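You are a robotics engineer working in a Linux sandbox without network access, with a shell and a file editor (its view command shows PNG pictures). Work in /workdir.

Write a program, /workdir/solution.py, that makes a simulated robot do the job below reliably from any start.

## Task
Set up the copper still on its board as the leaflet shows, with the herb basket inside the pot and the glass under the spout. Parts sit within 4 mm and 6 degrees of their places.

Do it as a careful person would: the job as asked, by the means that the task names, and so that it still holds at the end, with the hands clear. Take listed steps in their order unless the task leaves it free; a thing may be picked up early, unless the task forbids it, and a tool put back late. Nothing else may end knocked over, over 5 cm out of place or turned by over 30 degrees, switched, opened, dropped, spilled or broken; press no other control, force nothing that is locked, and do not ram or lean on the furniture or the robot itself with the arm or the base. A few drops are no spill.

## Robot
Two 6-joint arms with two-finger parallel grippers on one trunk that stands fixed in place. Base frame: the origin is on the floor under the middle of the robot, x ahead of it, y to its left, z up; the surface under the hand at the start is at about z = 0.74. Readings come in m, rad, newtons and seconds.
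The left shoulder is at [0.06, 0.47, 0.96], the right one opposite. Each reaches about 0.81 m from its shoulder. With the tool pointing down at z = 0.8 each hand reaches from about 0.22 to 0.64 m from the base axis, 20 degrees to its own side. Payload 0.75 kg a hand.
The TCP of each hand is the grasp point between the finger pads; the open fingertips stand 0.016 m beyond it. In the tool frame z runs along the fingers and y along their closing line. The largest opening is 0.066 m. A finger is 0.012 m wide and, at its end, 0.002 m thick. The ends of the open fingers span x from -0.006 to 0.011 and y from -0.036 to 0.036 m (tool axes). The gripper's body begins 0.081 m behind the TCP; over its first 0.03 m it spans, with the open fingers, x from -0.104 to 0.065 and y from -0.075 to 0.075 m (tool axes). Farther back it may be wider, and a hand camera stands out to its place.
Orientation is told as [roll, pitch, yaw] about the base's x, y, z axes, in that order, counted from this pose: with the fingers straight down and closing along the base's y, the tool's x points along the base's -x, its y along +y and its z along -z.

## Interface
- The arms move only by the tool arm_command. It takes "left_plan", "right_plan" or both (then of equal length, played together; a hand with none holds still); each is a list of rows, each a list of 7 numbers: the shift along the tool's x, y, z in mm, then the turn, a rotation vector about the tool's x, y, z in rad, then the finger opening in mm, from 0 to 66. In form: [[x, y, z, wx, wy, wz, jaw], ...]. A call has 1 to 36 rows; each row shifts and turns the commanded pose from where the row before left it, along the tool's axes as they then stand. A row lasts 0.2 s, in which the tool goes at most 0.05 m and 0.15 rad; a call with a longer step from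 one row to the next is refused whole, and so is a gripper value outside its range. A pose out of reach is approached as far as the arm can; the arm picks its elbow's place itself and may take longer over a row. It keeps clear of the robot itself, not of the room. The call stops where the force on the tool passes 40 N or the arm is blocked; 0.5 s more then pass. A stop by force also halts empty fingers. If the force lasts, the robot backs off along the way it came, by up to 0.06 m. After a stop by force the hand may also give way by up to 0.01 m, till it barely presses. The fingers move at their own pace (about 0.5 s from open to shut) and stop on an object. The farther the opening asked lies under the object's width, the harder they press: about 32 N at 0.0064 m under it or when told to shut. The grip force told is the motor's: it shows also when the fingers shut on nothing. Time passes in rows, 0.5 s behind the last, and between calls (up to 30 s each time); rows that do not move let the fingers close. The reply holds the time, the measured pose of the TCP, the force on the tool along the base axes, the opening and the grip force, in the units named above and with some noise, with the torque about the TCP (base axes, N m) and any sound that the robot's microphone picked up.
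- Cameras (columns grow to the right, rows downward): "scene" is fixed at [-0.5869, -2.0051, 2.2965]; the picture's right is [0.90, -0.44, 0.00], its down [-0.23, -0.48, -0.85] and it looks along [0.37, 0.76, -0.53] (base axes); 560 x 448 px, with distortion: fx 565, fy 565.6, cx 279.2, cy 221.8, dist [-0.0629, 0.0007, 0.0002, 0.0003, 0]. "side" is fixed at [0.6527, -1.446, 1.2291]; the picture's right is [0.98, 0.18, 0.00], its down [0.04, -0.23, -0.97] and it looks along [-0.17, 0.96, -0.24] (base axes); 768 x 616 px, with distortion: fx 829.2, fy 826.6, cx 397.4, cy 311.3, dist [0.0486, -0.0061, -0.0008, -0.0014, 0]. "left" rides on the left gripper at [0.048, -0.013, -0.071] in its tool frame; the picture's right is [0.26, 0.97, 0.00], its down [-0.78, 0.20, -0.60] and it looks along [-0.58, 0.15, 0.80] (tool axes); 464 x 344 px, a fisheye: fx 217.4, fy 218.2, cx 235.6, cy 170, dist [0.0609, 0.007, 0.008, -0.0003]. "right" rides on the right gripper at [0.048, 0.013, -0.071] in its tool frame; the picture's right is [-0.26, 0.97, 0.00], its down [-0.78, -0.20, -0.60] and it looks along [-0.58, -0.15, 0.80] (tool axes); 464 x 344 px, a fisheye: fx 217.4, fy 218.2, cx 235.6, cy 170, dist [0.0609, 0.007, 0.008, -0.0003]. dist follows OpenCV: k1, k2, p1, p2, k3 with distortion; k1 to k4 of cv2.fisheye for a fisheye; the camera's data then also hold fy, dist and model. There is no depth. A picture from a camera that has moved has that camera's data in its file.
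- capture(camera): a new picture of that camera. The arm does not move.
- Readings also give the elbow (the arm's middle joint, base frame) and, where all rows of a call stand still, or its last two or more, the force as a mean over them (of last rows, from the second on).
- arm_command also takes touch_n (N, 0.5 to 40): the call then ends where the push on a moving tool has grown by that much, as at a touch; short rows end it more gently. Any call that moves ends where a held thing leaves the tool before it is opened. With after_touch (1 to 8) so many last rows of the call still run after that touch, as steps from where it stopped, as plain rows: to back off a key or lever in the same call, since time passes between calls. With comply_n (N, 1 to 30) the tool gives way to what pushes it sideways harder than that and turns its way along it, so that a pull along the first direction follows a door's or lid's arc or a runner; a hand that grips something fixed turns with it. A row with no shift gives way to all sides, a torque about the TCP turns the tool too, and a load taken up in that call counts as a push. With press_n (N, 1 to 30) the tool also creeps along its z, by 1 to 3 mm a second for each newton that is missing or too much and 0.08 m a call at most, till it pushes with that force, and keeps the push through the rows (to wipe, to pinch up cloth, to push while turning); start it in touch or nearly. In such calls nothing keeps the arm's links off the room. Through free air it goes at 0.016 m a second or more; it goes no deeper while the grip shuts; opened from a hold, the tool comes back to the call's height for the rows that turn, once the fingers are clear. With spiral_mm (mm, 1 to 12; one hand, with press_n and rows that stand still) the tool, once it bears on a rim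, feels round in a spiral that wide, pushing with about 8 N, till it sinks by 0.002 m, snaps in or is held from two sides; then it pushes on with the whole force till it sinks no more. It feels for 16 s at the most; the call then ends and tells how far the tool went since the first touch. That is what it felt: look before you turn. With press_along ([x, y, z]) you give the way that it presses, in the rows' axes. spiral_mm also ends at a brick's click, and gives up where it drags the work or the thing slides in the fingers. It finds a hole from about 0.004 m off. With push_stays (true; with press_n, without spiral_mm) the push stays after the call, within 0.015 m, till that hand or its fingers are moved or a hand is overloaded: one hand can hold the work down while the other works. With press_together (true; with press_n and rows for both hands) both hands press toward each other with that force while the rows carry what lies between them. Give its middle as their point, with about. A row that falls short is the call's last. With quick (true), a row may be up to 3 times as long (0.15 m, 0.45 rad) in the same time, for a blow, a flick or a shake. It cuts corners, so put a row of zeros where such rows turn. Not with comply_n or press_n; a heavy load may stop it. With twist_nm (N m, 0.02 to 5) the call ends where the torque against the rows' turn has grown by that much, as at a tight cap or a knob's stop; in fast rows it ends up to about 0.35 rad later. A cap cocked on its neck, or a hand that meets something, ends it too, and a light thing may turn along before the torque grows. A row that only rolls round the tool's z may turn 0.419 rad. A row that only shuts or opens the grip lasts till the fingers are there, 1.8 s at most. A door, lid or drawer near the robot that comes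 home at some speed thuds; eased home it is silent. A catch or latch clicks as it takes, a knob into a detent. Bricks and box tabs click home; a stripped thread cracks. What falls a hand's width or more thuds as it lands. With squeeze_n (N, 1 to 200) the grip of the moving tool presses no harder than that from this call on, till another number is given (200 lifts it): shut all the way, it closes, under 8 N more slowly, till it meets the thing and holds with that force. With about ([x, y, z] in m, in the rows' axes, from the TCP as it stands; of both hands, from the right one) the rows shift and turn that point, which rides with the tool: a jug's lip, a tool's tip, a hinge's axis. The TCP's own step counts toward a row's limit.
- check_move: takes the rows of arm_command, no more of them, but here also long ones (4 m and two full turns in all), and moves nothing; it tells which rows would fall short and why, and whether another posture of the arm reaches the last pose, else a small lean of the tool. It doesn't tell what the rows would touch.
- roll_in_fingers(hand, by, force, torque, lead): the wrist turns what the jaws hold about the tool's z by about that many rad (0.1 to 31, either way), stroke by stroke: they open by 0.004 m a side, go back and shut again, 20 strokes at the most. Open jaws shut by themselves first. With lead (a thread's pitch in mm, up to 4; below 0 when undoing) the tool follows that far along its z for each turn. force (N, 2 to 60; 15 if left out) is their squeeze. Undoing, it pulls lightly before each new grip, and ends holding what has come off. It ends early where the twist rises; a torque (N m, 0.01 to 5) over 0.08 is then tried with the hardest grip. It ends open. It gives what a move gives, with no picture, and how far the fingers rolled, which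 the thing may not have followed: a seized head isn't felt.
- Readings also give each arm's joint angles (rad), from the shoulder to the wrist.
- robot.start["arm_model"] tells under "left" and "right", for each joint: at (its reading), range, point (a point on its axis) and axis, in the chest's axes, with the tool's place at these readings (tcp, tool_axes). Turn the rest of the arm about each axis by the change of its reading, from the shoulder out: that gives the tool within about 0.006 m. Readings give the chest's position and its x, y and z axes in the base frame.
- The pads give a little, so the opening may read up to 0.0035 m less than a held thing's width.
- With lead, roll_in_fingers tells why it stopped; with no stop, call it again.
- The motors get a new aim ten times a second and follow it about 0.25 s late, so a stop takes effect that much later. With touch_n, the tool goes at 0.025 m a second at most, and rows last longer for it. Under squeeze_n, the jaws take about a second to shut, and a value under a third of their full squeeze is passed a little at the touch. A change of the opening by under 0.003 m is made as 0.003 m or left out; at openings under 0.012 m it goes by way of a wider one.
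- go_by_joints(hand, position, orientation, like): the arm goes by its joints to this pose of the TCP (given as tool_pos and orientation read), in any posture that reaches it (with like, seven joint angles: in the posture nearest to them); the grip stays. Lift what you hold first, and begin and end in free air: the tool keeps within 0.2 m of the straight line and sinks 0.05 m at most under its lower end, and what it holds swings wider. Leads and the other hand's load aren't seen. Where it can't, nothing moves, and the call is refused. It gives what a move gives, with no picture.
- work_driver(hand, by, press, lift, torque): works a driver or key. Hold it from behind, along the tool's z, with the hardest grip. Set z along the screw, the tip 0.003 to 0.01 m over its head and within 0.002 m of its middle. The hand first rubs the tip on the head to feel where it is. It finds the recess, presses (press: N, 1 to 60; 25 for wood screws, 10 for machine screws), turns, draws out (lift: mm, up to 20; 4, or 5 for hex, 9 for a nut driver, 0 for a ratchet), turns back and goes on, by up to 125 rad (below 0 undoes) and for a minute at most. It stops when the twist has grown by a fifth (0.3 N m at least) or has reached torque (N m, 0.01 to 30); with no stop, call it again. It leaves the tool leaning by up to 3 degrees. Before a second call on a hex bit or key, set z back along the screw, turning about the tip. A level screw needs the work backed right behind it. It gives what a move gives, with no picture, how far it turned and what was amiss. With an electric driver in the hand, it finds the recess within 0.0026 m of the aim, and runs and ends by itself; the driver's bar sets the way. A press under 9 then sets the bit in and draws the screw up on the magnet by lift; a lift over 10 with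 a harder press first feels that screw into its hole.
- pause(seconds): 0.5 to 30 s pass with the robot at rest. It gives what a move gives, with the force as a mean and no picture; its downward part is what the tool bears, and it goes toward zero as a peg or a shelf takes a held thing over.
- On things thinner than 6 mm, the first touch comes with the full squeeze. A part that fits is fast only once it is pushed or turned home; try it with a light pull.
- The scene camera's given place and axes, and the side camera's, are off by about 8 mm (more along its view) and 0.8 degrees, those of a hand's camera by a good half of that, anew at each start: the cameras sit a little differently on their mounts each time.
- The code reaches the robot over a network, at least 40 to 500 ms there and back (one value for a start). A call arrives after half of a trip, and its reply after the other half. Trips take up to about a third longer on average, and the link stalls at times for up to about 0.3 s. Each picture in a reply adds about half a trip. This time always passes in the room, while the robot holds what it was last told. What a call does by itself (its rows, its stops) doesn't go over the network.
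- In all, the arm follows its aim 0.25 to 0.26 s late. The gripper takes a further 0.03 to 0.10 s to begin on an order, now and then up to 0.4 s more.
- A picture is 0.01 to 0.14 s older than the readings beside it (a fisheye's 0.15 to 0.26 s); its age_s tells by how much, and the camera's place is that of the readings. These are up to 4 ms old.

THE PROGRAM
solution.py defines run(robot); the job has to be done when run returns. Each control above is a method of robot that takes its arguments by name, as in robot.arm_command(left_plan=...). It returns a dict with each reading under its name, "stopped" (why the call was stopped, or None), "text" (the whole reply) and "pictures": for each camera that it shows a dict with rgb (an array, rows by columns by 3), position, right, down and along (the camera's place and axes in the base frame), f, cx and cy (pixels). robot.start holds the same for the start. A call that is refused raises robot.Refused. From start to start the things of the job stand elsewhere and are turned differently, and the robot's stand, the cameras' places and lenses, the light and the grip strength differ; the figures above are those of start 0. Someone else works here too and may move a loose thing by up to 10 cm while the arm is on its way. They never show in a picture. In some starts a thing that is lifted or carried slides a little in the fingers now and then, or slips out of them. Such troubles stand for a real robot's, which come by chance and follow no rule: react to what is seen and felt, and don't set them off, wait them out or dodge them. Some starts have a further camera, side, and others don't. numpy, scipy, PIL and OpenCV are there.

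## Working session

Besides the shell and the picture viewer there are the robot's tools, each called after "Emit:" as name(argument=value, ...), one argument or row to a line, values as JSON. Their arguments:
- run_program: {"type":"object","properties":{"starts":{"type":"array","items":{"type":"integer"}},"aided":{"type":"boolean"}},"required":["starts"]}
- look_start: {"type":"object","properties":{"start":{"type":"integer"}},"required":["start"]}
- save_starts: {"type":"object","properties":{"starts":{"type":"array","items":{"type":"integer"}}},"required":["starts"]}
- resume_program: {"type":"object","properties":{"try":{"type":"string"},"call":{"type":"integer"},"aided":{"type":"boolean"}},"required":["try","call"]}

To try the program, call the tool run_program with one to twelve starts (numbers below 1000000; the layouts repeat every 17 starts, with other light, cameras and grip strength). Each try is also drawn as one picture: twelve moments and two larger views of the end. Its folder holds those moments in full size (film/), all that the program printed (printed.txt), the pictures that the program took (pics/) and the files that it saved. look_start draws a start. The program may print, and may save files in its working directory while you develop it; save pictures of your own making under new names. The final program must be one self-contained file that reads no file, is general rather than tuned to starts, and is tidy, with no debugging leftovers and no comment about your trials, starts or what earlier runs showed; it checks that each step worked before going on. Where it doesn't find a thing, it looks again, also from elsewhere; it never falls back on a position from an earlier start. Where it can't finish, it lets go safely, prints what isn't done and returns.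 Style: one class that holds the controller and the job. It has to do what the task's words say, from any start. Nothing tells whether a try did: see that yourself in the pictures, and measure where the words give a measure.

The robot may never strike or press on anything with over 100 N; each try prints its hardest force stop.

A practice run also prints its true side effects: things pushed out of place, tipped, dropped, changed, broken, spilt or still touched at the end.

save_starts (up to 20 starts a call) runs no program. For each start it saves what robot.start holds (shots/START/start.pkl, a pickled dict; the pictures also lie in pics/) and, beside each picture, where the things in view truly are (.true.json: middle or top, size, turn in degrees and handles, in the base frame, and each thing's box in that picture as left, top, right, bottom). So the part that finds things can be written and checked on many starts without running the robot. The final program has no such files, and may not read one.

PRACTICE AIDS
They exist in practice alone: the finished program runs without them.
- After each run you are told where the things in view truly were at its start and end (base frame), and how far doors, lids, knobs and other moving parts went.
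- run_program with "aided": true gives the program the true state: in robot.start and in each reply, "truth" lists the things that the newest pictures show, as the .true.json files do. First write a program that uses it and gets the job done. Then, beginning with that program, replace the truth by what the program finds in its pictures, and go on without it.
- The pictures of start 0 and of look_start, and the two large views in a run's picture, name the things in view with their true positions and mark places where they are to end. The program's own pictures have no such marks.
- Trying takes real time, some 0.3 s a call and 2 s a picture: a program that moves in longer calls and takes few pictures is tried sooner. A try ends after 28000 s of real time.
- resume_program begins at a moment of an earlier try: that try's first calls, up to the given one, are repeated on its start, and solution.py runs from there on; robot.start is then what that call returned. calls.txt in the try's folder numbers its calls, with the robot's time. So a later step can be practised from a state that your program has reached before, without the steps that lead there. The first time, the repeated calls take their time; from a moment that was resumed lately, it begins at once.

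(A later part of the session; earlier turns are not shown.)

```bash
cd /workdir; mkdir -p dev; cat > dev/crop.py <<'E'
import sys, cv2
def crop(path,x0,y0,x1,y1,s,out):
    im=cv2.imread(path)[y0:y1,x0:x1]
    cv2.imwrite(out,cv2.resize(im,None,fx=s,fy=s,interpolation=cv2.INTER_CUBIC))
if __name__=='__main__':
    a=sys.argv
    crop(a[1],*map(int,a[2:6]),float(a[6]),a[7])
E
python3 dev/crop.py shots/0/pics/000_side.png 290 220 720 510 3 dev/a.png
python3 dev/crop.py shots/0/pics/000_left.png 0 0 464 344 3 dev/b.png
python3 dev/crop.py shots/0/pics/000_right.png 0 0 464 344 3 dev/c.png
python3 - <<'E'
import json,glob
for s in range(17):
    T={}
    for f in glob.glob(f'/workdir/shots/{s}/pics/*.true.json'):
        for t in json.load(open(f))['things']: T[t['name']]=t
    print('start',s)
    for n,t in T.items(): print('  ',n,t['centre'],t['size'],t['yaw'],t['tilt'],t['foot_top_z'], {k:v for k,v in t.items() if k not in('name','centre','size','yaw','tilt','foot_top_z','box')})
E
```

```text
start 0
   still board [0.473, -0.024, 0.798] [0.3, 0.18, 0.116] -165.0 0 [0.74, 0.856] {}
   spirit burner [0.437, 0.195, 0.761] [0.048, 0.048, 0.042] -146.0 0 [0.74, 0.782] {}
   still trivet [0.335, 0.319, 0.773] [0.1, 0.1, 0.066] -83.0 0 [0.74, 0.806] {}
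   copper still pot [0.519, 0.336, 0.792] [0.12, 0.12, 0.104] -175.0 0 [0.74, 0.844] {}
   herb basket [0.747, 0.358, 0.772] [0.054, 0.054, 0.064] -114.0 0 [0.74, 0.804] {}
   onion shaped still head [0.662, 0.184, 0.791] [0.082, 0.078, 0.102] -108.0 0 [0.74, 0.842] {}
   little green glass [0.349, -0.208, 0.767] [0.043, 0.043, 0.055] -179.0 0 [0.74, 0.795] {}
   worm cooler [0.421, -0.415, 0.788] [0.08, 0.116, 0.097] -83.0 0 [0.74, 0.837] {}
   swan neck pipe [0.545, -0.333, 0.82] [0.181, 0.03, 0.136] -86.0 0 [0.752, 0.888] {}
   dial thermometer [0.636, -0.302, 0.761] [0.034, 0.034, 0.042] 118.0 0 [0.74, 0.782] {}
   thermometer holder [0.465, -0.285, 0.753] [0.04, 0.04, 0.027] -90.0 0 [0.74, 0.767] {}
   pipe rest [0.546, -0.338, 0.791] [0.22, 0.06, 0.102] -86.0 0 [0.74, 0.842] {}
start 1
   still board [0.455, -0.055, 0.798] [0.3, 0.18, 0.116] 29.0 0 [0.74, 0.856] {}
   spirit burner [0.342, 0.153, 0.761] [0.048, 0.048, 0.042] 18.0 0 [0.74, 0.782] {}
   still trivet [0.346, 0.271, 0.773] [0.1, 0.1, 0.066] 90.0 0 [0.74, 0.806] {}
   copper still pot [0.503, 0.235, 0.792] [0.12, 0.12, 0.104] 118.0 0 [0.74, 0.844] {}
   herb basket [0.555, 0.416, 0.772] [0.054, 0.054, 0.064] 111.0 0 [0.74, 0.804] {}
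   onion shaped still head [0.671, 0.261, 0.791] [0.082, 0.078, 0.102] -100.0 0 [0.74, 0.842] {}
   little green glass [0.362, -0.315, 0.767] [0.043, 0.043, 0.055] -22.0 0 [0.74, 0.795] {}
   worm cooler [0.385, -0.43, 0.788] [0.08, 0.116, 0.097] -99.0 0 [0.74, 0.837] {}
   swan neck pipe [0.605, -0.342, 0.82] [0.181, 0.03, 0.136] -70.0 0 [0.752, 0.888] {}
   dial thermometer [0.496, -0.432, 0.761] [0.034, 0.034, 0.042] -24.0 0 [0.74, 0.782] {}
   thermometer holder [0.465, -0.285, 0.753] [0.04, 0.04, 0.027] -90.0 0 [0.74, 0.767] {}
   pipe rest [0.607, -0.346, 0.791] [0.22, 0.06, 0.102] -70.0 0 [0.74, 0.842] {}
start 2
   still board [0.587, 0.084, 0.798] [0.3, 0.18, 0.116] -94.0 0 [0.74, 0.856] {}
   spirit burner [0.301, 0.013, 0.761] [0.048, 0.048, 0.042] -67.0 0 [0.74, 0.782] {}
   still trivet [0.404, 0.436, 0.773] [0.1, 0.1, 0.066] 15.0 0 [0.74, 0.806] {}
   copper still pot [0.381, 0.198, 0.792] [0.12, 0.12, 0.104] 163.0 0 [0.74, 0.844] {}
   herb basket [0.555, 0.35, 0.772] [0.054, 0.054, 0.064] 126.0 0 [0.74, 0.804] {}
   onion shaped still head [0.574, 0.553, 0.791] [0.082, 0.078, 0.102] -177.0 0 [0.74, 0.842] {}
   little green glass [0.535, -0.396, 0.767] [0.043, 0.043, 0.055] -41.0 0 [0.74, 0.795] {}
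   worm cooler [0.373, -0.268, 0.788] [0.08, 0.116, 0.097] -7.0 0 [0.74, 0.837] {}
   swan neck pipe [0.59, -0.218, 0.82] [0.181, 0.03, 0.136] -78.0 0 [0.752, 0.888] {}
   dial thermometer [0.413, -0.122, 0.761] [0.034, 0.034, 0.042] 31.0 0 [0.74, 0.782] {}
   thermometer holder [0.465, -0.185, 0.753] [0.04, 0.04, 0.027] -90.0 0 [0.74, 0.767] {}
   pipe rest [0.591, -0.222, 0.791] [0.22, 0.06, 0.102] -78.0 0 [0.74, 0.842] {}
start 3
   still board [0.494, -0.178, 0.798] [0.3, 0.18, 0.116] 177.0 0 [0.74, 0.856] {}
   spirit burner [0.447, 0.342, 0.761] [0.048, 0.048, 0.042] 155.0 0 [0.74, 0.782] {}
   still trivet [0.461, 0.215, 0.773] [0.1, 0.1, 0.066] -98.0 0 [0.74, 0.806] {}
   copper still pot [0.565, 0.023, 0.792] [0.12, 0.12, 0.104] -19.0 0 [0.74, 0.844] {}
   herb basket [0.305, 0.223, 0.772] [0.054, 0.054, 0.064] -101.0 0 [0.74, 0.804] {}
   onion shaped still head [0.42, 0.045, 0.791] [0.082, 0.078, 0.102] 69.0 0 [0.74, 0.842] {}
   little green glass [0.288, 0.03, 0.767] [0.043, 0.043, 0.055] 141.0 0 [0.74, 0.795] {}
   worm cooler [0.335, -0.469, 0.788] [0.08, 0.116, 0.097] -127.0 0 [0.74, 0.837] {}
   swan neck pipe [0.539, -0.409, 0.82] [0.181, 0.03, 0.136] -93.0 0 [0.752, 0.888] {}
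   dial thermometer [0.466, -0.448, 0.761] [0.034, 0.034, 0.042] -77.0 0 [0.74, 0.782] {}
   thermometer holder [0.415, -0.335, 0.753] [0.04, 0.04, 0.027] -90.0 0 [0.74, 0.767] {}
   pipe rest [0.539, -0.413, 0.791] [0.22, 0.06, 0.102] -93.0 0 [0.74, 0.842] {}
start 4
   still board [0.506, -0.005, 0.798] [0.3, 0.18, 0.116] 164.0 0 [0.74, 0.856] {}
   spirit burner [0.582, 0.182, 0.761] [0.048, 0.048, 0.042] 67.0 0 [0.74, 0.782] {}
   still trivet [0.539, 0.523, 0.773] [0.1, 0.1, 0.066] 113.0 0 [0.74, 0.806] {}
   copper still pot [0.418, 0.26, 0.792] [0.12, 0.12, 0.104] 13.0 0 [0.74, 0.844] {}
   herb basket [0.691, 0.379, 0.772] [0.054, 0.054, 0.064] 70.0 0 [0.74, 0.804] {}
   onion shaped still head [0.584, 0.295, 0.791] [0.082, 0.078, 0.102] -76.0 0 [0.74, 0.842] {}
   little green glass [0.29, -0.106, 0.767] [0.043, 0.043, 0.055] -141.0 0 [0.74, 0.795] {}
   worm cooler [0.466, -0.344, 0.788] [0.08, 0.116, 0.097] -91.0 0 [0.74, 0.837] {}
   swan neck pipe [0.621, -0.288, 0.82] [0.181, 0.03, 0.136] -89.0 0 [0.752, 0.888] {}
   dial thermometer [0.499, -0.251, 0.761] [0.034, 0.034, 0.042] 179.0 0 [0.74, 0.782] {}
   thermometer holder [0.465, -0.185, 0.753] [0.04, 0.04, 0.027] -90.0 0 [0.74, 0.767] {}
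   pipe rest [0.621, -0.292, 0.791] [0.22, 0.06, 0.102] -89.0 0 [0.74, 0.842] {}
start 5
   still board [0.546, 0.04, 0.798] [0.3, 0.18, 0.116] 176.0 0 [0.74, 0.856] {}
   spirit burner [0.332, 0.143, 0.761] [0.048, 0.048, 0.042] -32.0 0 [0.74, 0.782] {}
   still trivet [0.307, 0.375, 0.773] [0.1, 0.1, 0.066] 33.0 0 [0.74, 0.806] {}
   copper still pot [0.545, 0.291, 0.792] [0.12, 0.12, 0.104] -71.0 0 [0.74, 0.844] {}
   herb basket [0.699, 0.274, 0.772] [0.054, 0.054, 0.064] -147.0 0 [0.74, 0.804] {}
   onion shaped still head [0.647, 0.506, 0.791] [0.082, 0.078, 0.102] 121.0 0 [0.74, 0.842] {}
   little green glass [0.349, -0.112, 0.767] [0.043, 0.043, 0.055] -49.0 0 [0.74, 0.795] {}
   worm cooler [0.402, -0.396, 0.788] [0.08, 0.116, 0.097] -2.0 0 [0.74, 0.837] {}
   swan neck pipe [0.595, -0.296, 0.82] [0.181, 0.03, 0.136] -66.0 0 [0.752, 0.888] {}
   dial thermometer [0.482, -0.321, 0.761] [0.034, 0.034, 0.042] 4.0 0 [0.74, 0.782] {}
   thermometer holder [0.465, -0.185, 0.753] [0.04, 0.04, 0.027] -90.0 0 [0.74, 0.767] {}
start 6
   still board [0.487, -0.122, 0.798] [0.3, 0.18, 0.116] -86.0 0 [0.74, 0.856] {}
   spirit burner [0.561, 0.362, 0.761] [0.048, 0.048, 0.042] 150.0 0 [0.74, 0.782] {}
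   still trivet [0.354, 0.275, 0.773] [0.1, 0.1, 0.066] 8.0 0 [0.74, 0.806] {}
   copper still pot [0.533, 0.155, 0.792] [0.12, 0.12, 0.104] -4.0 0 [0.74, 0.844] {}
   herb basket [0.313, 0.073, 0.772] [0.054, 0.054, 0.064] 103.0 0 [0.74, 0.804] {}
   onion shaped still head [0.698, 0.218, 0.791] [0.082, 0.078, 0.102] 40.0 0 [0.74, 0.842] {}
   little green glass [0.415, 0.097, 0.767] [0.043, 0.043, 0.055] 156.0 0 [0.74, 0.795] {}
   worm cooler [0.468, -0.506, 0.788] [0.08, 0.116, 0.097] 167.0 0 [0.74, 0.837] {}
   swan neck pipe [0.607, -0.425, 0.82] [0.181, 0.03, 0.136] -97.0 0 [0.752, 0.888] {}
   dial thermometer [0.385, -0.354, 0.761] [0.034, 0.034, 0.042] 55.0 0 [0.74, 0.782] {}
   thermometer holder [0.465, -0.335, 0.753] [0.04, 0.04, 0.027] -90.0 0 [0.74, 0.767] {}
   pipe rest [0.607, -0.43, 0.791] [0.22, 0.06, 0.102] -97.0 0 [0.74, 0.842] {}
start 7
   still board [0.551, 0.07, 0.798] [0.3, 0.18, 0.116] 2.0 0 [0.74, 0.856] {}
   spirit burner [0.44, 0.241, 0.761] [0.048, 0.048, 0.042] -7.0 0 [0.74, 0.782] {}
   still trivet [0.32, 0.136, 0.773] [0.1, 0.1, 0.066] 6.0 0 [0.74, 0.806] {}
   copper still pot [0.594, 0.274, 0.792] [0.12, 0.12, 0.104] 83.0 0 [0.74, 0.844] {}
   herb basket [0.471, 0.346, 0.772] [0.054, 0.054, 0.064] -176.0 0 [0.74, 0.804] {}
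   onion shaped still head [0.732, 0.405, 0.791] [0.082, 0.078, 0.102] -30.0 0 [0.74, 0.842] {}
   little green glass [0.508, -0.265, 0.767] [0.043, 0.043, 0.055] -163.0 0 [0.74, 0.795] {}
   worm cooler [0.342, -0.315, 0.788] [0.08, 0.116, 0.097] 35.0 0 [0.74, 0.837] {}
   swan neck pipe [0.598, -0.172, 0.82] [0.181, 0.03, 0.136] -98.0 0 [0.752, 0.888] {}
   dial thermometer [0.51, -0.387, 0.761] [0.034, 0.034, 0.042] -133.0 0 [0.74, 0.782] {}
   thermometer holder [0.465, -0.185, 0.753] [0.04, 0.04, 0.027] -90.0 0 [0.74, 0.767] {}
   pipe rest [0.597, -0.177, 0.791] [0.22, 0.06, 0.102] -98.0 0 [0.74, 0.842] {}
start 8
   still board [0.442, -0.005, 0.798] [0.3, 0.18, 0.116] 177.0 0 [0.74, 0.856] {}
   spirit burner [0.393, 0.255, 0.761] [0.048, 0.048, 0.042] -26.0 0 [0.74, 0.782] {}
   still trivet [0.318, 0.365, 0.773] [0.1, 0.1, 0.066] -165.0 0 [0.74, 0.806] {}
   copper still pot [0.579, 0.311, 0.792] [0.12, 0.12, 0.104] -1.0 0 [0.74, 0.844] {}
   herb basket [0.636, 0.195, 0.772] [0.054, 0.054, 0.064] -70.0 0 [0.74, 0.804] {}
   onion shaped still head [0.61, 0.492, 0.791] [0.082, 0.078, 0.102] 93.0 0 [0.74, 0.842] {}
   little green glass [0.318, -0.146, 0.767] [0.043, 0.043, 0.055] -106.0 0 [0.74, 0.795] {}
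   worm cooler [0.43, -0.37, 0.788] [0.08, 0.116, 0.097] -110.0 0 [0.74, 0.837] {}
   swan neck pipe [0.587, -0.234, 0.82] [0.181, 0.03, 0.136] -74.0 0 [0.752, 0.888] {}
   dial thermometer [0.387, -0.218, 0.761] [0.034, 0.034, 0.042] 173.0 0 [0.74, 0.782] {}
   thermometer holder [0.465, -0.185, 0.753] [0.04, 0.04, 0.027] -90.0 0 [0.74, 0.767] {}
   pipe rest [0.589, -0.239, 0.791] [0.22, 0.06, 0.102] -74.0 0 [0.74, 0.842] {}
start 9
   still board [0.559, -0.046, 0.798] [0.3, 0.18, 0.116] -113.0 0 [0.74, 0.856] {}
   spirit burner [0.368, -0.056, 0.761] [0.048, 0.048, 0.042] 48.0 0 [0.74, 0.782] {}
   still trivet [0.316, 0.365, 0.773] [0.1, 0.1, 0.066] 20.0 0 [0.74, 0.806] {}
   copper still pot [0.337, 0.214, 0.792] [0.12, 0.12, 0.104] 77.0 0 [0.74, 0.844] {}
   herb basket [0.458, 0.394, 0.772] [0.054, 0.054, 0.064] -63.0 0 [0.74, 0.804] {}
   onion shaped still head [0.576, 0.33, 0.791] [0.082, 0.078, 0.102] -19.0 0 [0.74, 0.842] {}
   little green glass [0.36, -0.338, 0.767] [0.043, 0.043, 0.055] -22.0 0 [0.74, 0.795] {}
   worm cooler [0.467, -0.491, 0.788] [0.08, 0.116, 0.097] 11.0 0 [0.74, 0.837] {}
   swan neck pipe [0.6, -0.36, 0.82] [0.181, 0.03, 0.136] -81.0 0 [0.752, 0.888] {}
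   dial thermometer [0.32, -0.134, 0.761] [0.034, 0.034, 0.042] -92.0 0 [0.74, 0.782] {}
   thermometer holder [0.465, -0.285, 0.753] [0.04, 0.04, 0.027] -90.0 0 [0.74, 0.767] {}
start 10
   still board [0.454, -0.006, 0.798] [0.3, 0.18, 0.116] 85.0 0 [0.74, 0.856] {}
   spirit burner [0.295, 0.16, 0.761] [0.048, 0.048, 0.042] 69.0 0 [0.74, 0.782] {}
   still trivet [0.337, 0.321, 0.773] [0.1, 0.1, 0.066] 122.0 0 [0.74, 0.806] {}
   copper still pot [0.515, 0.322, 0.792] [0.12, 0.12, 0.104] -156.0 0 [0.74, 0.844] {}
   herb basket [0.422, 0.47, 0.772] [0.054, 0.054, 0.064] 51.0 0 [0.74, 0.804] {}
   onion shaped still head [0.661, 0.133, 0.791] [0.082, 0.078, 0.102] -153.0 0 [0.74, 0.842] {}
   little green glass [0.301, -0.063, 0.767] [0.043, 0.043, 0.055] -118.0 0 [0.74, 0.795] {}
   worm cooler [0.371, -0.381, 0.788] [0.08, 0.116, 0.097] 88.0 0 [0.74, 0.837] {}
   swan neck pipe [0.561, -0.354, 0.82] [0.181, 0.03, 0.136] -98.0 0 [0.752, 0.888] {}
   dial thermometer [0.63, -0.023, 0.761] [0.034, 0.034, 0.042] 12.0 0 [0.74, 0.782] {}
   thermometer holder [0.465, -0.235, 0.753] [0.04, 0.04, 0.027] -90.0 0 [0.74, 0.767] {}
   pipe rest [0.561, -0.359, 0.791] [0.22, 0.06, 0.102] -98.0 0 [0.74, 0.842] {}
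start 11
   still board [0.426, -0.076, 0.798] [0.3, 0.18, 0.116] 2.0 0 [0.74, 0.856] {}
   spirit burner [0.36, 0.083, 0.761] [0.048, 0.048, 0.042] 1.0 0 [0.74, 0.782] {}
   still trivet [0.325, 0.24, 0.773] [0.1, 0.1, 0.066] -90.0 0 [0.74, 0.806] {}
   copper still pot [0.523, 0.109, 0.792] [0.12, 0.12, 0.104] 95.0 0 [0.74, 0.844] {}
   herb basket [0.383, 0.411, 0.772] [0.054, 0.054, 0.064] 58.0 0 [0.74, 0.804] {}
   onion shaped still head [0.611, 0.323, 0.791] [0.082, 0.078, 0.102] 167.0 0 [0.74, 0.842] {}
   little green glass [0.661, -0.285, 0.767] [0.043, 0.043, 0.055] -116.0 0 [0.74, 0.795] {}
   worm cooler [0.461, -0.456, 0.788] [0.08, 0.116, 0.097] 88.0 0 [0.74, 0.837] {}
   swan neck pipe [0.58, -0.351, 0.82] [0.181, 0.03, 0.136] -90.0 0 [0.752, 0.888] {}
   dial thermometer [0.653, -0.179, 0.761] [0.034, 0.034, 0.042] -85.0 0 [0.74, 0.782] {}
start 12
   still board [0.472, -0.06, 0.798] [0.3, 0.18, 0.116] -90.0 0 [0.74, 0.856] {}
   spirit burner [0.372, 0.265, 0.761] [0.048, 0.048, 0.042] 126.0 0 [0.74, 0.782] {}
   still trivet [0.609, 0.335, 0.773] [0.1, 0.1, 0.066] -169.0 0 [0.74, 0.806] {}
   copper still pot [0.489, 0.183, 0.792] [0.12, 0.12, 0.104] -81.0 0 [0.74, 0.844] {}
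   herb basket [0.451, 0.345, 0.772] [0.054, 0.054, 0.064] -101.0 0 [0.74, 0.804] {}
   onion shaped still head [0.65, 0.129, 0.791] [0.082, 0.078, 0.102] -51.0 0 [0.74, 0.842] {}
   little green glass [0.329, -0.056, 0.767] [0.043, 0.043, 0.055] -9.0 0 [0.74, 0.795] {}
   worm cooler [0.317, -0.319, 0.788] [0.08, 0.116, 0.097] 157.0 0 [0.74, 0.837] {}
   swan neck pipe [0.556, -0.41, 0.82] [0.181, 0.03, 0.136] -100.0 0 [0.752, 0.888] {}
   dial thermometer [0.613, -0.115, 0.761] [0.034, 0.034, 0.042] 2.0 0 [0.74, 0.782] {}
   pipe rest [0.555, -0.414, 0.791] [0.22, 0.06, 0.102] -100.0 0 [0.74, 0.842] {}
start 13
   still board [0.438, -0.027, 0.798] [0.3, 0.18, 0.116] -89.0 0 [0.74, 0.856] {}
   spirit burner [0.306, 0.216, 0.761] [0.048, 0.048, 0.042] 60.0 0 [0.74, 0.782] {}
   still trivet [0.357, 0.347, 0.773] [0.1, 0.1, 0.066] -174.0 0 [0.74, 0.806] {}
   copper still pot [0.514, 0.26, 0.792] [0.12, 0.12, 0.104] -59.0 0 [0.74, 0.844] {}
   herb basket [0.64, 0.105, 0.772] [0.054, 0.054, 0.064] 2.0 0 [0.74, 0.804] {}
   onion shaped still head [0.523, 0.412, 0.791] [0.082, 0.078, 0.102] 97.0 0 [0.74, 0.842] {}
   little green glass [0.3, -0.078, 0.767] [0.043, 0.043, 0.055] 74.0 0 [0.74, 0.795] {}
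   worm cooler [0.464, -0.497, 0.788] [0.08, 0.116, 0.097] -6.0 0 [0.74, 0.837] {}
   swan neck pipe [0.665, -0.231, 0.82] [0.181, 0.03, 0.136] -84.0 0 [0.752, 0.888] {}
   dial thermometer [0.357, -0.221, 0.761] [0.034, 0.034, 0.042] -39.0 0 [0.74, 0.782] {}
   thermometer holder [0.465, -0.235, 0.753] [0.04, 0.04, 0.027] -90.0 0 [0.74, 0.767] {}
start 14
   still board [0.455, -0.131, 0.798] [0.3, 0.18, 0.116] -93.0 0 [0.74, 0.856] {}
   spirit burner [0.383, 0.084, 0.761] [0.048, 0.048, 0.042] 124.0 0 [0.74, 0.782] {}
   still trivet [0.375, 0.239, 0.773] [0.1, 0.1, 0.066] 48.0 0 [0.74, 0.806] {}
   copper still pot [0.568, 0.151, 0.792] [0.12, 0.12, 0.104] -50.0 0 [0.74, 0.844] {}
   herb basket [0.564, 0.329, 0.772] [0.054, 0.054, 0.064] -99.0 0 [0.74, 0.804] {}
   onion shaped still head [0.764, 0.216, 0.791] [0.082, 0.078, 0.102] -110.0 0 [0.74, 0.842] {}
   little green glass [0.64, -0.111, 0.767] [0.043, 0.043, 0.055] -137.0 0 [0.74, 0.795] {}
   worm cooler [0.517, -0.44, 0.788] [0.08, 0.116, 0.097] -88.0 0 [0.74, 0.837] {}
   swan neck pipe [0.63, -0.401, 0.82] [0.181, 0.03, 0.136] -90.0 0 [0.752, 0.888] {}
   dial thermometer [0.699, -0.439, 0.761] [0.034, 0.034, 0.042] 93.0 0 [0.74, 0.782] {}
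   thermometer holder [0.515, -0.335, 0.753] [0.04, 0.04, 0.027] -90.0 0 [0.74, 0.767] {}
start 15
   still board [0.444, -0.044, 0.798] [0.3, 0.18, 0.116] -92.0 0 [0.74, 0.856] {}
   spirit burner [0.3, 0.045, 0.761] [0.048, 0.048, 0.042] 149.0 0 [0.74, 0.782] {}
   still trivet [0.338, 0.31, 0.773] [0.1, 0.1, 0.066] 124.0 0 [0.74, 0.806] {}
   copper still pot [0.501, 0.233, 0.792] [0.12, 0.12, 0.104] -74.0 0 [0.74, 0.844] {}
   herb basket [0.504, 0.419, 0.772] [0.054, 0.054, 0.064] 70.0 0 [0.74, 0.804] {}
   onion shaped still head [0.632, -0.028, 0.791] [0.082, 0.078, 0.102] 172.0 0 [0.74, 0.842] {}
   little green glass [0.295, -0.236, 0.767] [0.043, 0.043, 0.055] -4.0 0 [0.74, 0.795] {}
   worm cooler [0.37, -0.447, 0.788] [0.08, 0.116, 0.097] 27.0 0 [0.74, 0.837] {}
   swan neck pipe [0.673, -0.265, 0.82] [0.181, 0.03, 0.136] -86.0 0 [0.752, 0.888] {}
   dial thermometer [0.62, -0.113, 0.761] [0.034, 0.034, 0.042] 13.0 0 [0.74, 0.782] {}
   thermometer holder [0.465, -0.285, 0.753] [0.04, 0.04, 0.027] -90.0 0 [0.74, 0.767] {}
   pipe rest [0.674, -0.27, 0.791] [0.22, 0.06, 0.102] -86.0 0 [0.74, 0.842] {}
start 16
   still board [0.477, -0.045, 0.798] [0.3, 0.18, 0.116] -92.0 0 [0.74, 0.856] {}
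   spirit burner [0.623, 0.108, 0.761] [0.048, 0.048, 0.042] -122.0 0 [0.74, 0.782] {}
   still trivet [0.411, 0.397, 0.773] [0.1, 0.1, 0.066] -60.0 0 [0.74, 0.806] {}
   copper still pot [0.476, 0.195, 0.792] [0.12, 0.12, 0.104] -85.0 0 [0.74, 0.844] {}
   herb basket [0.32, 0.091, 0.772] [0.054, 0.054, 0.064] 75.0 0 [0.74, 0.804] {}
   onion shaped still head [0.586, 0.354, 0.791] [0.082, 0.078, 0.102] -171.0 0 [0.74, 0.842] {}
   little green glass [0.365, -0.316, 0.767] [0.043, 0.043, 0.055] -85.0 0 [0.74, 0.795] {}
   worm cooler [0.404, -0.452, 0.788] [0.08, 0.116, 0.097] -18.0 0 [0.74, 0.837] {}
   swan neck pipe [0.594, -0.377, 0.82] [0.181, 0.03, 0.136] -101.0 0 [0.752, 0.888] {}
   dial thermometer [0.292, -0.27, 0.761] [0.034, 0.034, 0.042] 137.0 0 [0.74, 0.782] {}
   thermometer holder [0.465, -0.285, 0.753] [0.04, 0.04, 0.027] -90.0 0 [0.74, 0.767] {}
   pipe rest [0.594, -0.382, 0.791] [0.22, 0.06, 0.102] -101.0 0 [0.74, 0.842] {}
```

View /workdir/dev/a.png

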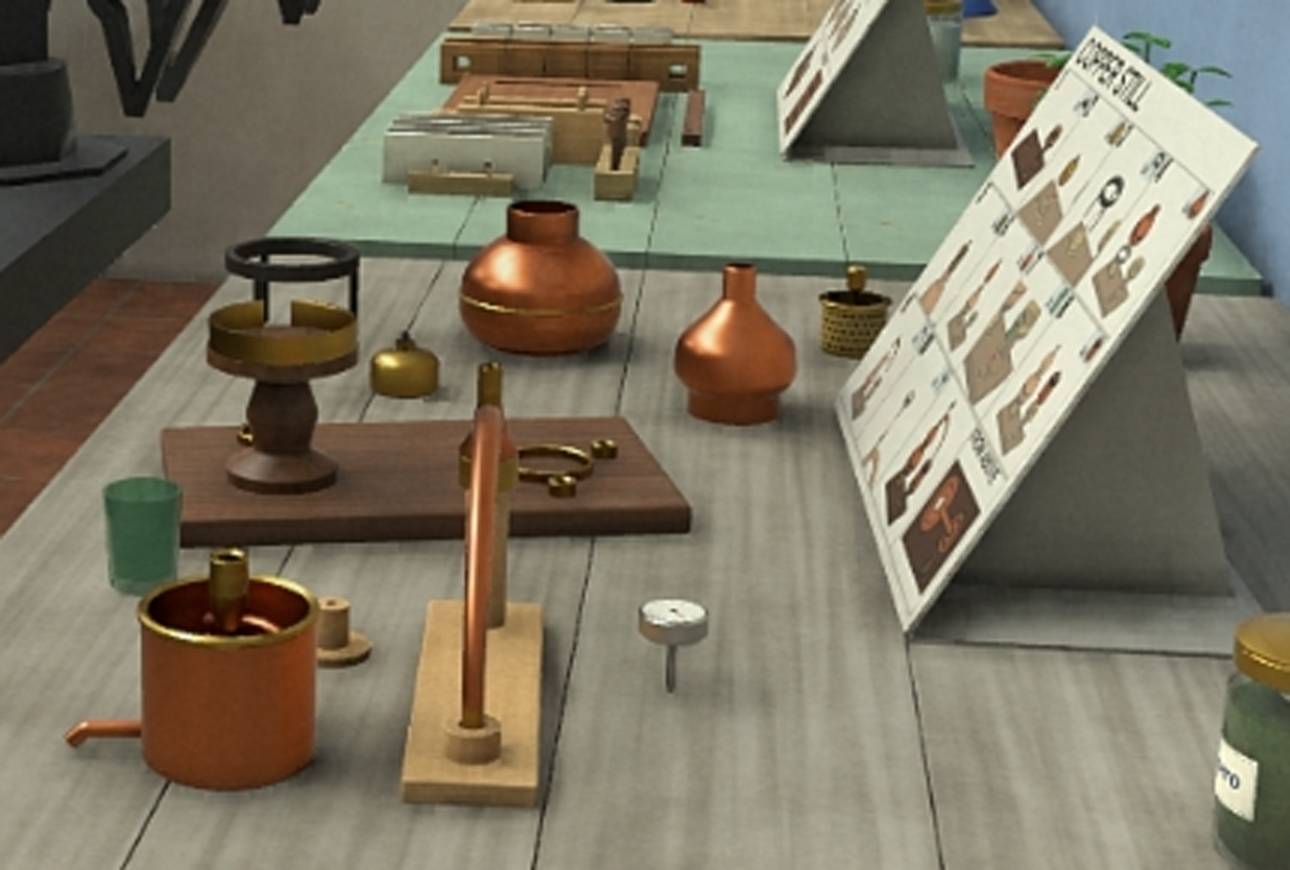

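View /workdir/dev/b.png

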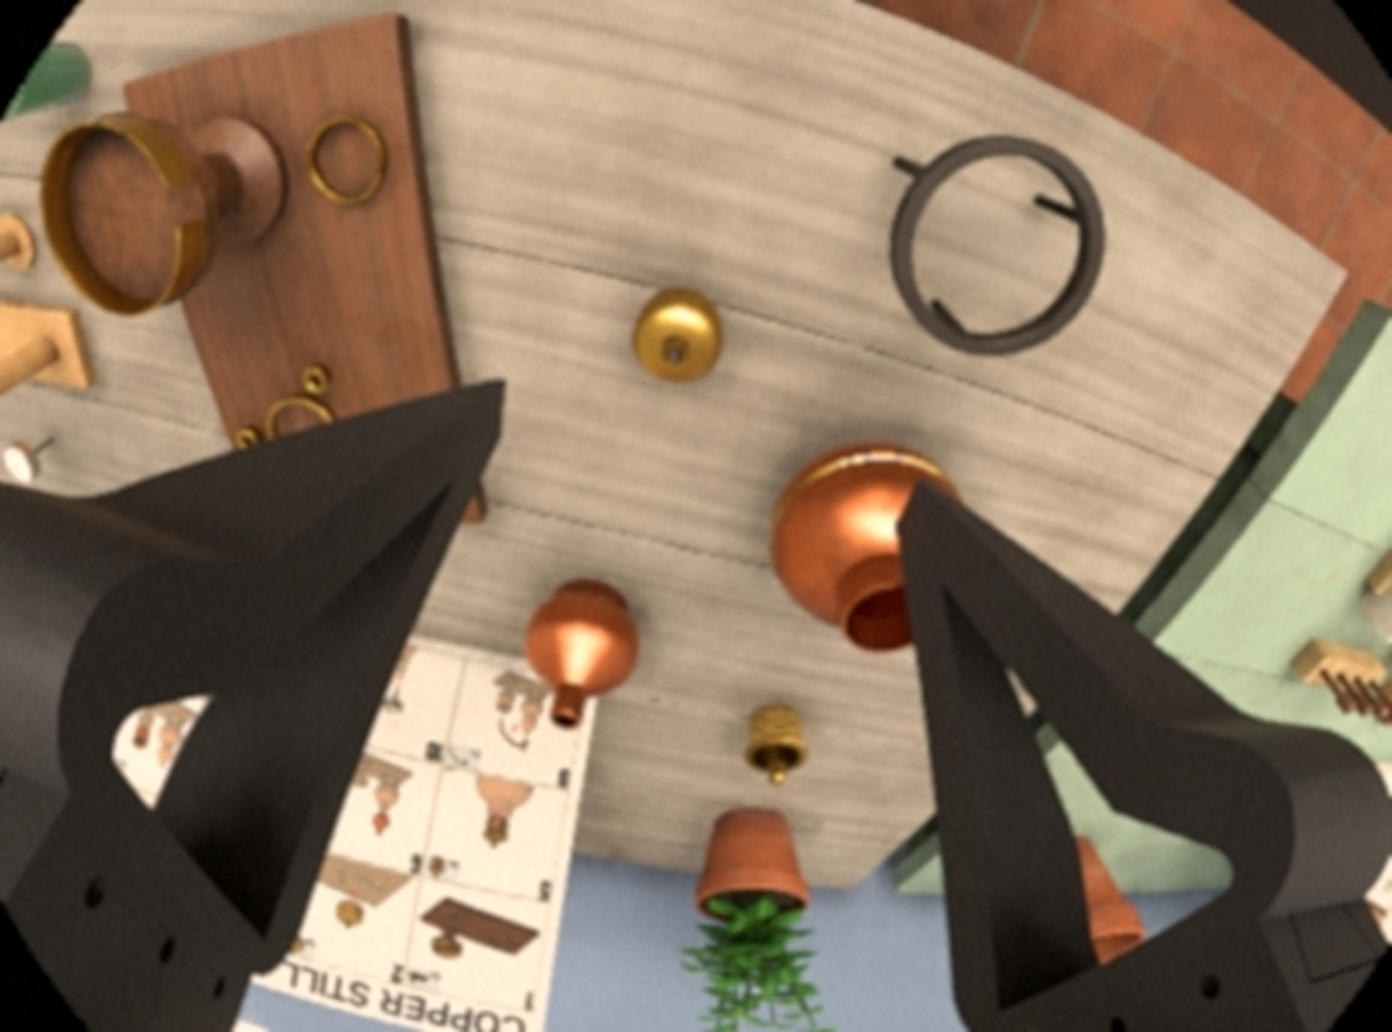

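View /workdir/dev/c.png

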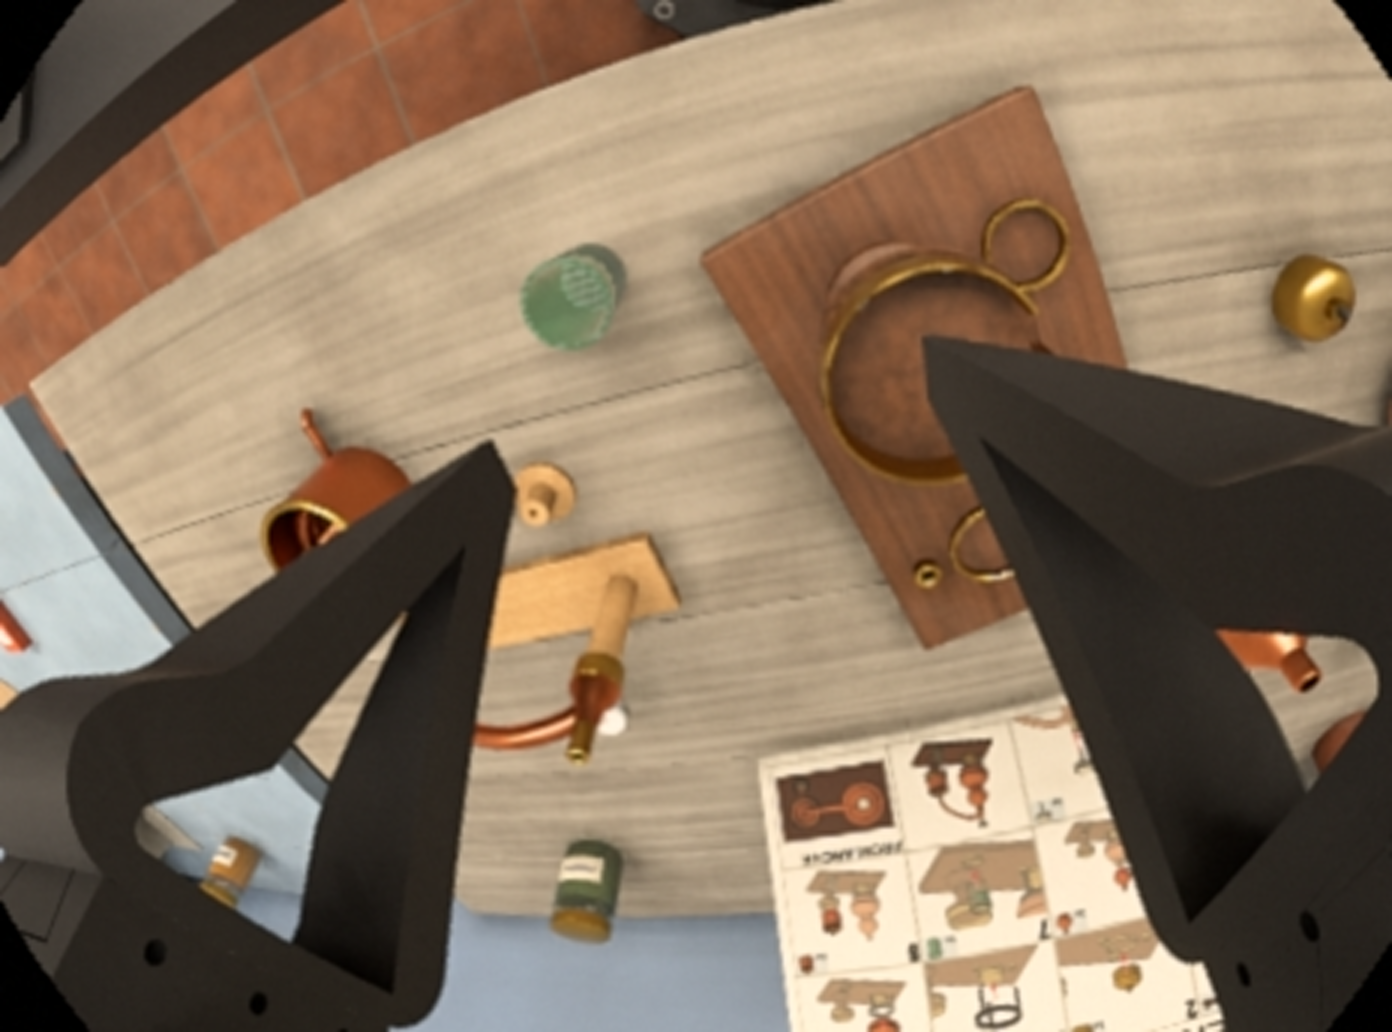

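```bash
cd /workdir; python3 - <<'E'
import cv2,numpy as np,os
for k,rng in enumerate([range(0,6),range(6,12),range(12,17)]):
    rows=[]
    for s in rng:
        ims=[]
        for c in ['right','left']:
            ims.append(cv2.imread(f'shots/{s}/pics/000_{c}.png'))
        sc=cv2.imread(f'shots/{s}/pics/000_scene.png')
        ims.append(cv2.resize(sc,(430,344)))
        p=f'shots/{s}/pics/000_side.png'
        ims.append(cv2.resize(cv2.imread(p),(430,344)) if os.path.exists(p) else np.zeros((344,430,3),np.uint8))
        rows.append(np.hstack(ims))
    cv2.imwrite(f'dev/m{k}.png',np.vstack(rows))
E
for s in $(seq 0 16); do echo $s; cat shots/$s/pics/000_scene.json; echo; cat shots/$s/pics/000_side.json;echo; cat shots/$s/pics/000_left.json; echo; done | head -40
```

```text
0
{"position": [-0.5869, -2.0051, 2.2965], "right": [0.8992, -0.4376, 0.0], "down": [-0.2326, -0.4779, -0.8471], "along": [0.3707, 0.7617, -0.5315], "f": 565.0, "cx": 279.2, "cy": 221.8, "fy": 565.6, "dist": [-0.0629, 0.0007, 0.0002, 0.0003, 0], "model": "radial", "age_s": 0.03}
{"position": [0.6527, -1.446, 1.2291], "right": [0.9844, 0.176, 0.0], "down": [0.0414, -0.2318, -0.9719], "along": [-0.1711, 0.9567, -0.2354], "f": 829.2, "cx": 397.4, "cy": 311.3, "fy": 826.6, "dist": [0.0486, -0.0061, -0.0008, -0.0014, 0], "model": "radial", "age_s": 0.024}
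{"position": [0.3198, 0.1884, 1.0825], "right": [-0.2553, 0.9668, 0.0081], "down": [0.781, 0.2013, 0.5911], "along": [0.5699, 0.1572, -0.8066], "f": 217.4, "cx": 235.6, "cy": 170.0, "fy": 218.2, "dist": [0.0609, 0.007, 0.008, -0.0003], "model": "fisheye", "age_s": 0.243}
1
{"position": [0.5703, -1.9899, 1.3445], "right": [0.9965, 0.083, 0.0], "down": [0.0196, -0.2352, -0.9718], "along": [-0.0807, 0.9684, -0.236], "f": 565.0, "cx": 279.2, "cy": 221.8, "fy": 565.6, "dist": [-0.0629, 0.0007, 0.0002, 0.0003, 0], "model": "radial", "age_s": 0.047}
{"position": [-0.5313, -3.1012, 1.6907], "right": [0.9548, -0.2974, 0.0], "down": [-0.0752, -0.2414, -0.9675], "along": [0.2877, 0.9237, -0.2528], "f": 829.2, "cx": 397.4, "cy": 311.3, "fy": 826.6, "dist": [0.0486, -0.0061, -0.0008, -0.0014, 0], "model": "radial", "age_s": 0.04}
{"position": [0.2674, 0.1501, 1.1181], "right": [-0.2567, 0.9665, 0.0119], "down": [0.7805, 0.2, 0.5923], "along": [0.57, 0.1613, -0.8056], "f": 217.4, "cx": 235.6, "cy": 170.0, "fy": 218.2, "dist": [0.0609, 0.007, 0.008, -0.0003], "model": "fisheye", "age_s": 0.195}
2
{"position": [-0.2204, -1.7093, 2.2886], "right": [0.9329, -0.3602, 0.0], "down": [-0.2199, -0.5696, -0.792], "along": [0.2853, 0.7388, -0.6105], "f": 565.0, "cx": 279.2, "cy": 221.8, "fy": 565.6, "dist": [-0.0629, 0.0007, 0.0002, 0.0003, 0], "model": "radial", "age_s": 0.084}
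{"position": [-0.4034, -2.1347, 1.6839], "right": [0.9297, -0.3683, 0.0], "down": [-0.1216, -0.3071, -0.9439], "along": [0.3476, 0.8775, -0.3303], "f": 829.2, "cx": 397.4, "cy": 311.3, "fy": 826.6, "dist": [0.0486, -0.0061, -0.0008, -0.0014, 0], "model": "radial", "age_s": 0.104}
{"position": [0.306, 0.2096, 1.1265], "right": [-0.2556, 0.9667, 0.0107], "down": [0.7812, 0.2, 0.5914], "along": [0.5696, 0.1595, -0.8064], "f": 217.4, "cx": 235.6, "cy": 170.0, "fy": 218.2, "dist": [0.0609, 0.007, 0.008, -0.0003], "model": "fisheye", "age_s": 0.245}
3
{"position": [-0.1246, -0.017, 1.4947], "right": [-0.203, -0.9792, 0.0], "down": [-0.7459, 0.1547, -0.6479], "along": [0.6344, -0.1315, -0.7618], "f": 282.0, "cx": 279.2, "cy": 221.8, "fy": 282.3, "dist": [-0.0629, 0.0007, 0.0002, 0.0003, 0], "model": "radial", "age_s": 0.05}
{"position": [0.5881, -1.4471, 1.3935], "right": [0.9921, 0.1253, 0.0], "down": [0.0457, -0.3616, -0.9312], "along": [-0.1167, 0.9239, -0.3645], "f": 829.2, "cx": 397.4, "cy": 311.3, "fy": 826.6, "dist": [0.0486, -0.0061, -0.0008, -0.0014, 0], "model": "radial", "age_s": 0.03}
{"position": [0.2994, 0.0586, 1.0759], "right": [-0.2548, 0.9669, 0.0131], "down": [0.7798, 0.1975, 0.594], "along": [0.5717, 0.1617, -0.8043], "f": 217.4, "cx": 235.6, "cy": 170.0, "fy": 218.2, "dist": [0.0609, 0.007, 0.008, -0.0003], "model": "fisheye", "age_s": 0.183}
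4
{"position": [-0.301, -1.8929, 1.9758], "right": [0.9327, -0.3606, 0.0], "down": [-0.1647, -0.426, -0.8896], "along": [0.3208, 0.8297, -0.4568], "f": 565.0, "cx": 279.2, "cy": 221.8, "fy": 565.6, "dist": [-0.0629, 0.0007, 0.0002, 0.0003, 0], "model": "radial", "age_s": 0.084}
{"position": [0.6121, -1.0329, 1.9056], "right": [0.9918, 0.1276, 0.0], "down": [0.0876, -0.6809, -0.7271], "along": [-0.0928, 0.7212, -0.6865], "f": 829.2, "cx": 397.4, "cy": 311.3, "fy": 826.6, "dist": [0.0486, -0.0061, -0.0008, -0.0014, 0], "model": "radial", "age_s": 0.104}
{"position": [0.2653, 0.1519, 1.1483], "right": [-0.2568, 0.9664, 0.0097], "down": [0.778, 0.2007, 0.5953], "along": [0.5735, 0.1604, -0.8034], "f": 217.4, "cx": 235.6, "cy": 170.0, "fy": 218.2, "dist": [0.0609, 0.007, 0.008, -0.0003], "model": "fisheye", "age_s": 0.205}
5
{"position": [-0.3095, -2.0943, 1.673], "right": [0.9462, -0.3236, 0.0], "down": [-0.11, -0.3217, -0.9404], "along": [0.3044, 0.8898, -0.34], "f": 565.0, "cx": 279.2, "cy": 221.8, "fy": 565.6, "dist": [-0.0629, 0.0007, 0.0002, 0.0003, 0], "model": "radial", "age_s": 0.044}
{"position": [0.6454, -1.2115, 1.6708], "right": [0.983, 0.1835, 0.0], "down": [0.1013, -0.5425, -0.8339], "along": [-0.1531, 0.8197, -0.5519], "f": 829.2, "cx": 397.4, "cy": 311.3, "fy": 826.6, "dist": [0.0486, -0.0061, -0.0008, -0.0014, 0], "model": "radial", "age_s": 0.02}
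{"position": [0.2551, 0.1707, 1.1778], "right": [-0.2548, 0.9669, 0.0115], "down": [0.7807, 0.1987, 0.5925], "along": [0.5707, 0.1598, -0.8055], "f": 217.4, "cx": 235.6, "cy": 170.0, "fy": 218.2, "dist": [0.0609, 0.007, 0.008, -0.0003], "model": "fisheye", "age_s": 0.196}
6
{"position": [-0.5606, -2.5856, 2.124], "right": [0.9314, -0.364, 0.0], "down": [-0.1527, -0.3907, -0.9078], "along": [0.3305, 0.8455, -0.4194], "f": 565.0, "cx": 279.2, "cy": 221.8, "fy": 565.6, "dist": [-0.0629, 0.0007, 0.0002, 0.0003, 0], "model": "radial", "age_s": 0.043}
{"position": [-0.465, -2.7911, 1.3978], "right": [0.9505, -0.3106, 0.0], "down": [-0.0535, -0.1638, -0.985], "along": [0.306, 0.9363, -0.1723], "f": 829.2, "cx": 397.4, "cy": 311.3, "fy": 826.6, "dist": [0.0486, -0.0061, -0.0008, -0.0014, 0], "model": "radial", "age_s": 0.044}
{"position": [0.293, 0.0826, 1.0506], "right": [-0.2555, 0.9668, 0.0116], "down": [0.7792, 0.1987, 0.5944], "along": [0.5723, 0.1609, -0.8041], "f": 217.4, "cx": 235.6, "cy": 170.0, "fy": 218.2, "dist": [0.0609, 0.007, 0.008, -0.0003], "model": "fisheye", "age_s": 0.178}
7
{"position": [-0.1342, 0.004, 1.4816], "right": [0.055, -0.9985, 0.0], "down": [-0.8574, -0.0473, -0.5125], "along": [0.5117, 0.0282, -0.8587], "f": 270.4, "cx": 279.2, "cy": 221.8, "fy": 270.6, "dist": [-0.0629, 0.0007, 0.0002, 0.0003, 0], "model": "radial", "age_s": 0.088}
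{"position": [0.7344, -1.5562, 1.8921], "right": [0.9851, 0.1719, 0.0], "down": [0.0955, -0.5475, -0.8314], "along": [-0.1429, 0.819, -0.5557], "f": 829.2, "cx": 397.4, "cy": 311.3, "fy": 826.6, "dist": [0.0486, -0.0061, -0.0008, -0.0014, 0], "model": "radial", "age_s": 0.09}
{"position": [0.3062, 0.2106, 1.131], "right": [-0.2559, 0.9666, 0.0096], "down": [0.7814, 0.201, 0.5908], "along": [0.5691, 0.1586, -0.8068], "f": 217.4, "cx": 235.6, "cy": 170.0, "fy": 218.2, "dist": [0.0609, 0.007, 0.008, -0.0003], "model": "fisheye", "age_s": 0.229}
8
{"position": [-0.128, -0.0037, 1.4881], "right": [-0.0471, -0.9989, 0.0], "down": [-0.8103, 0.0382, -0.5848], "along": [0.5841, -0.0276, -0.8112], "f": 280.5, "cx": 279.2, "cy": 221.8, "fy": 280.8, "dist": [-0.0629, 0.0007, 0.0002, 0.0003, 0], "model": "radial", "age_s": 0.121}
{"position": [0.6215, -1.7178, 1.7986], "right": [0.9922, 0.1245, 0.0], "down": [0.058, -0.4623, -0.8848], "along": [-0.1102, 0.8779, -0.4659], "f": 829.2, "cx": 397.4, "cy": 311.3, "fy": 826.6, "dist": [0.0486, -0.0061, -0.0008, -0.0014, 0], "model": "radial", "age_s": 0.112}
{"position": [0.3384, 0.1464, 1.0512], "right": [-0.2545, 0.967, 0.0096], "down": [0.7817, 0.1999, 0.5907], "along": [0.5693, 0.1579, -0.8069], "f": 217.4, "cx": 235.6, "cy": 170.0, "fy": 218.2, "dist": [0.0609, 0.007, 0.008, -0.0003], "model": "fisheye", "age_s": 0.169}
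9
{"position": [0.9735, 0.0854, 2.2989], "right": [-0.2465, 0.9692, 0.0], "down": [0.8976, 0.2283, -0.3772], "along": [-0.3656, -0.093, -0.9261], "f": 565.0, "cx": 279.2, "cy": 221.8, "fy": 565.6, "dist": [-0.0629, 0.0007, 0.0002, 0.0003, 0], "model": "radial", "age_s": 0.024}
{"position": [-0.5145, -3.709, 1.7244], "right": [0.9689, -0.2474, 0.0], "down": [-0.0532, -0.2084, -0.9766], "along": [0.2416, 0.9462, -0.2151], "f": 829.2, "cx": 397.4, "cy": 311.3, "fy": 826.6, "dist": [0.0486, -0.0061, -0.0008, -0.0014, 0], "model": "radial", "age_s": 0.028}
{"position": [0.2859, 0.1074, 1.105], "right": [-0.2541, 0.9671, 0.0088], "down": [0.7801, 0.1995, 0.5929], "along": [0.5716, 0.1575, -0.8052], "f": 217.4, "cx": 235.6, "cy": 170.0, "fy": 218.2, "dist": [0.0609, 0.007, 0.008, -0.0003], "model": "fisheye", "age_s": 0.214}
```

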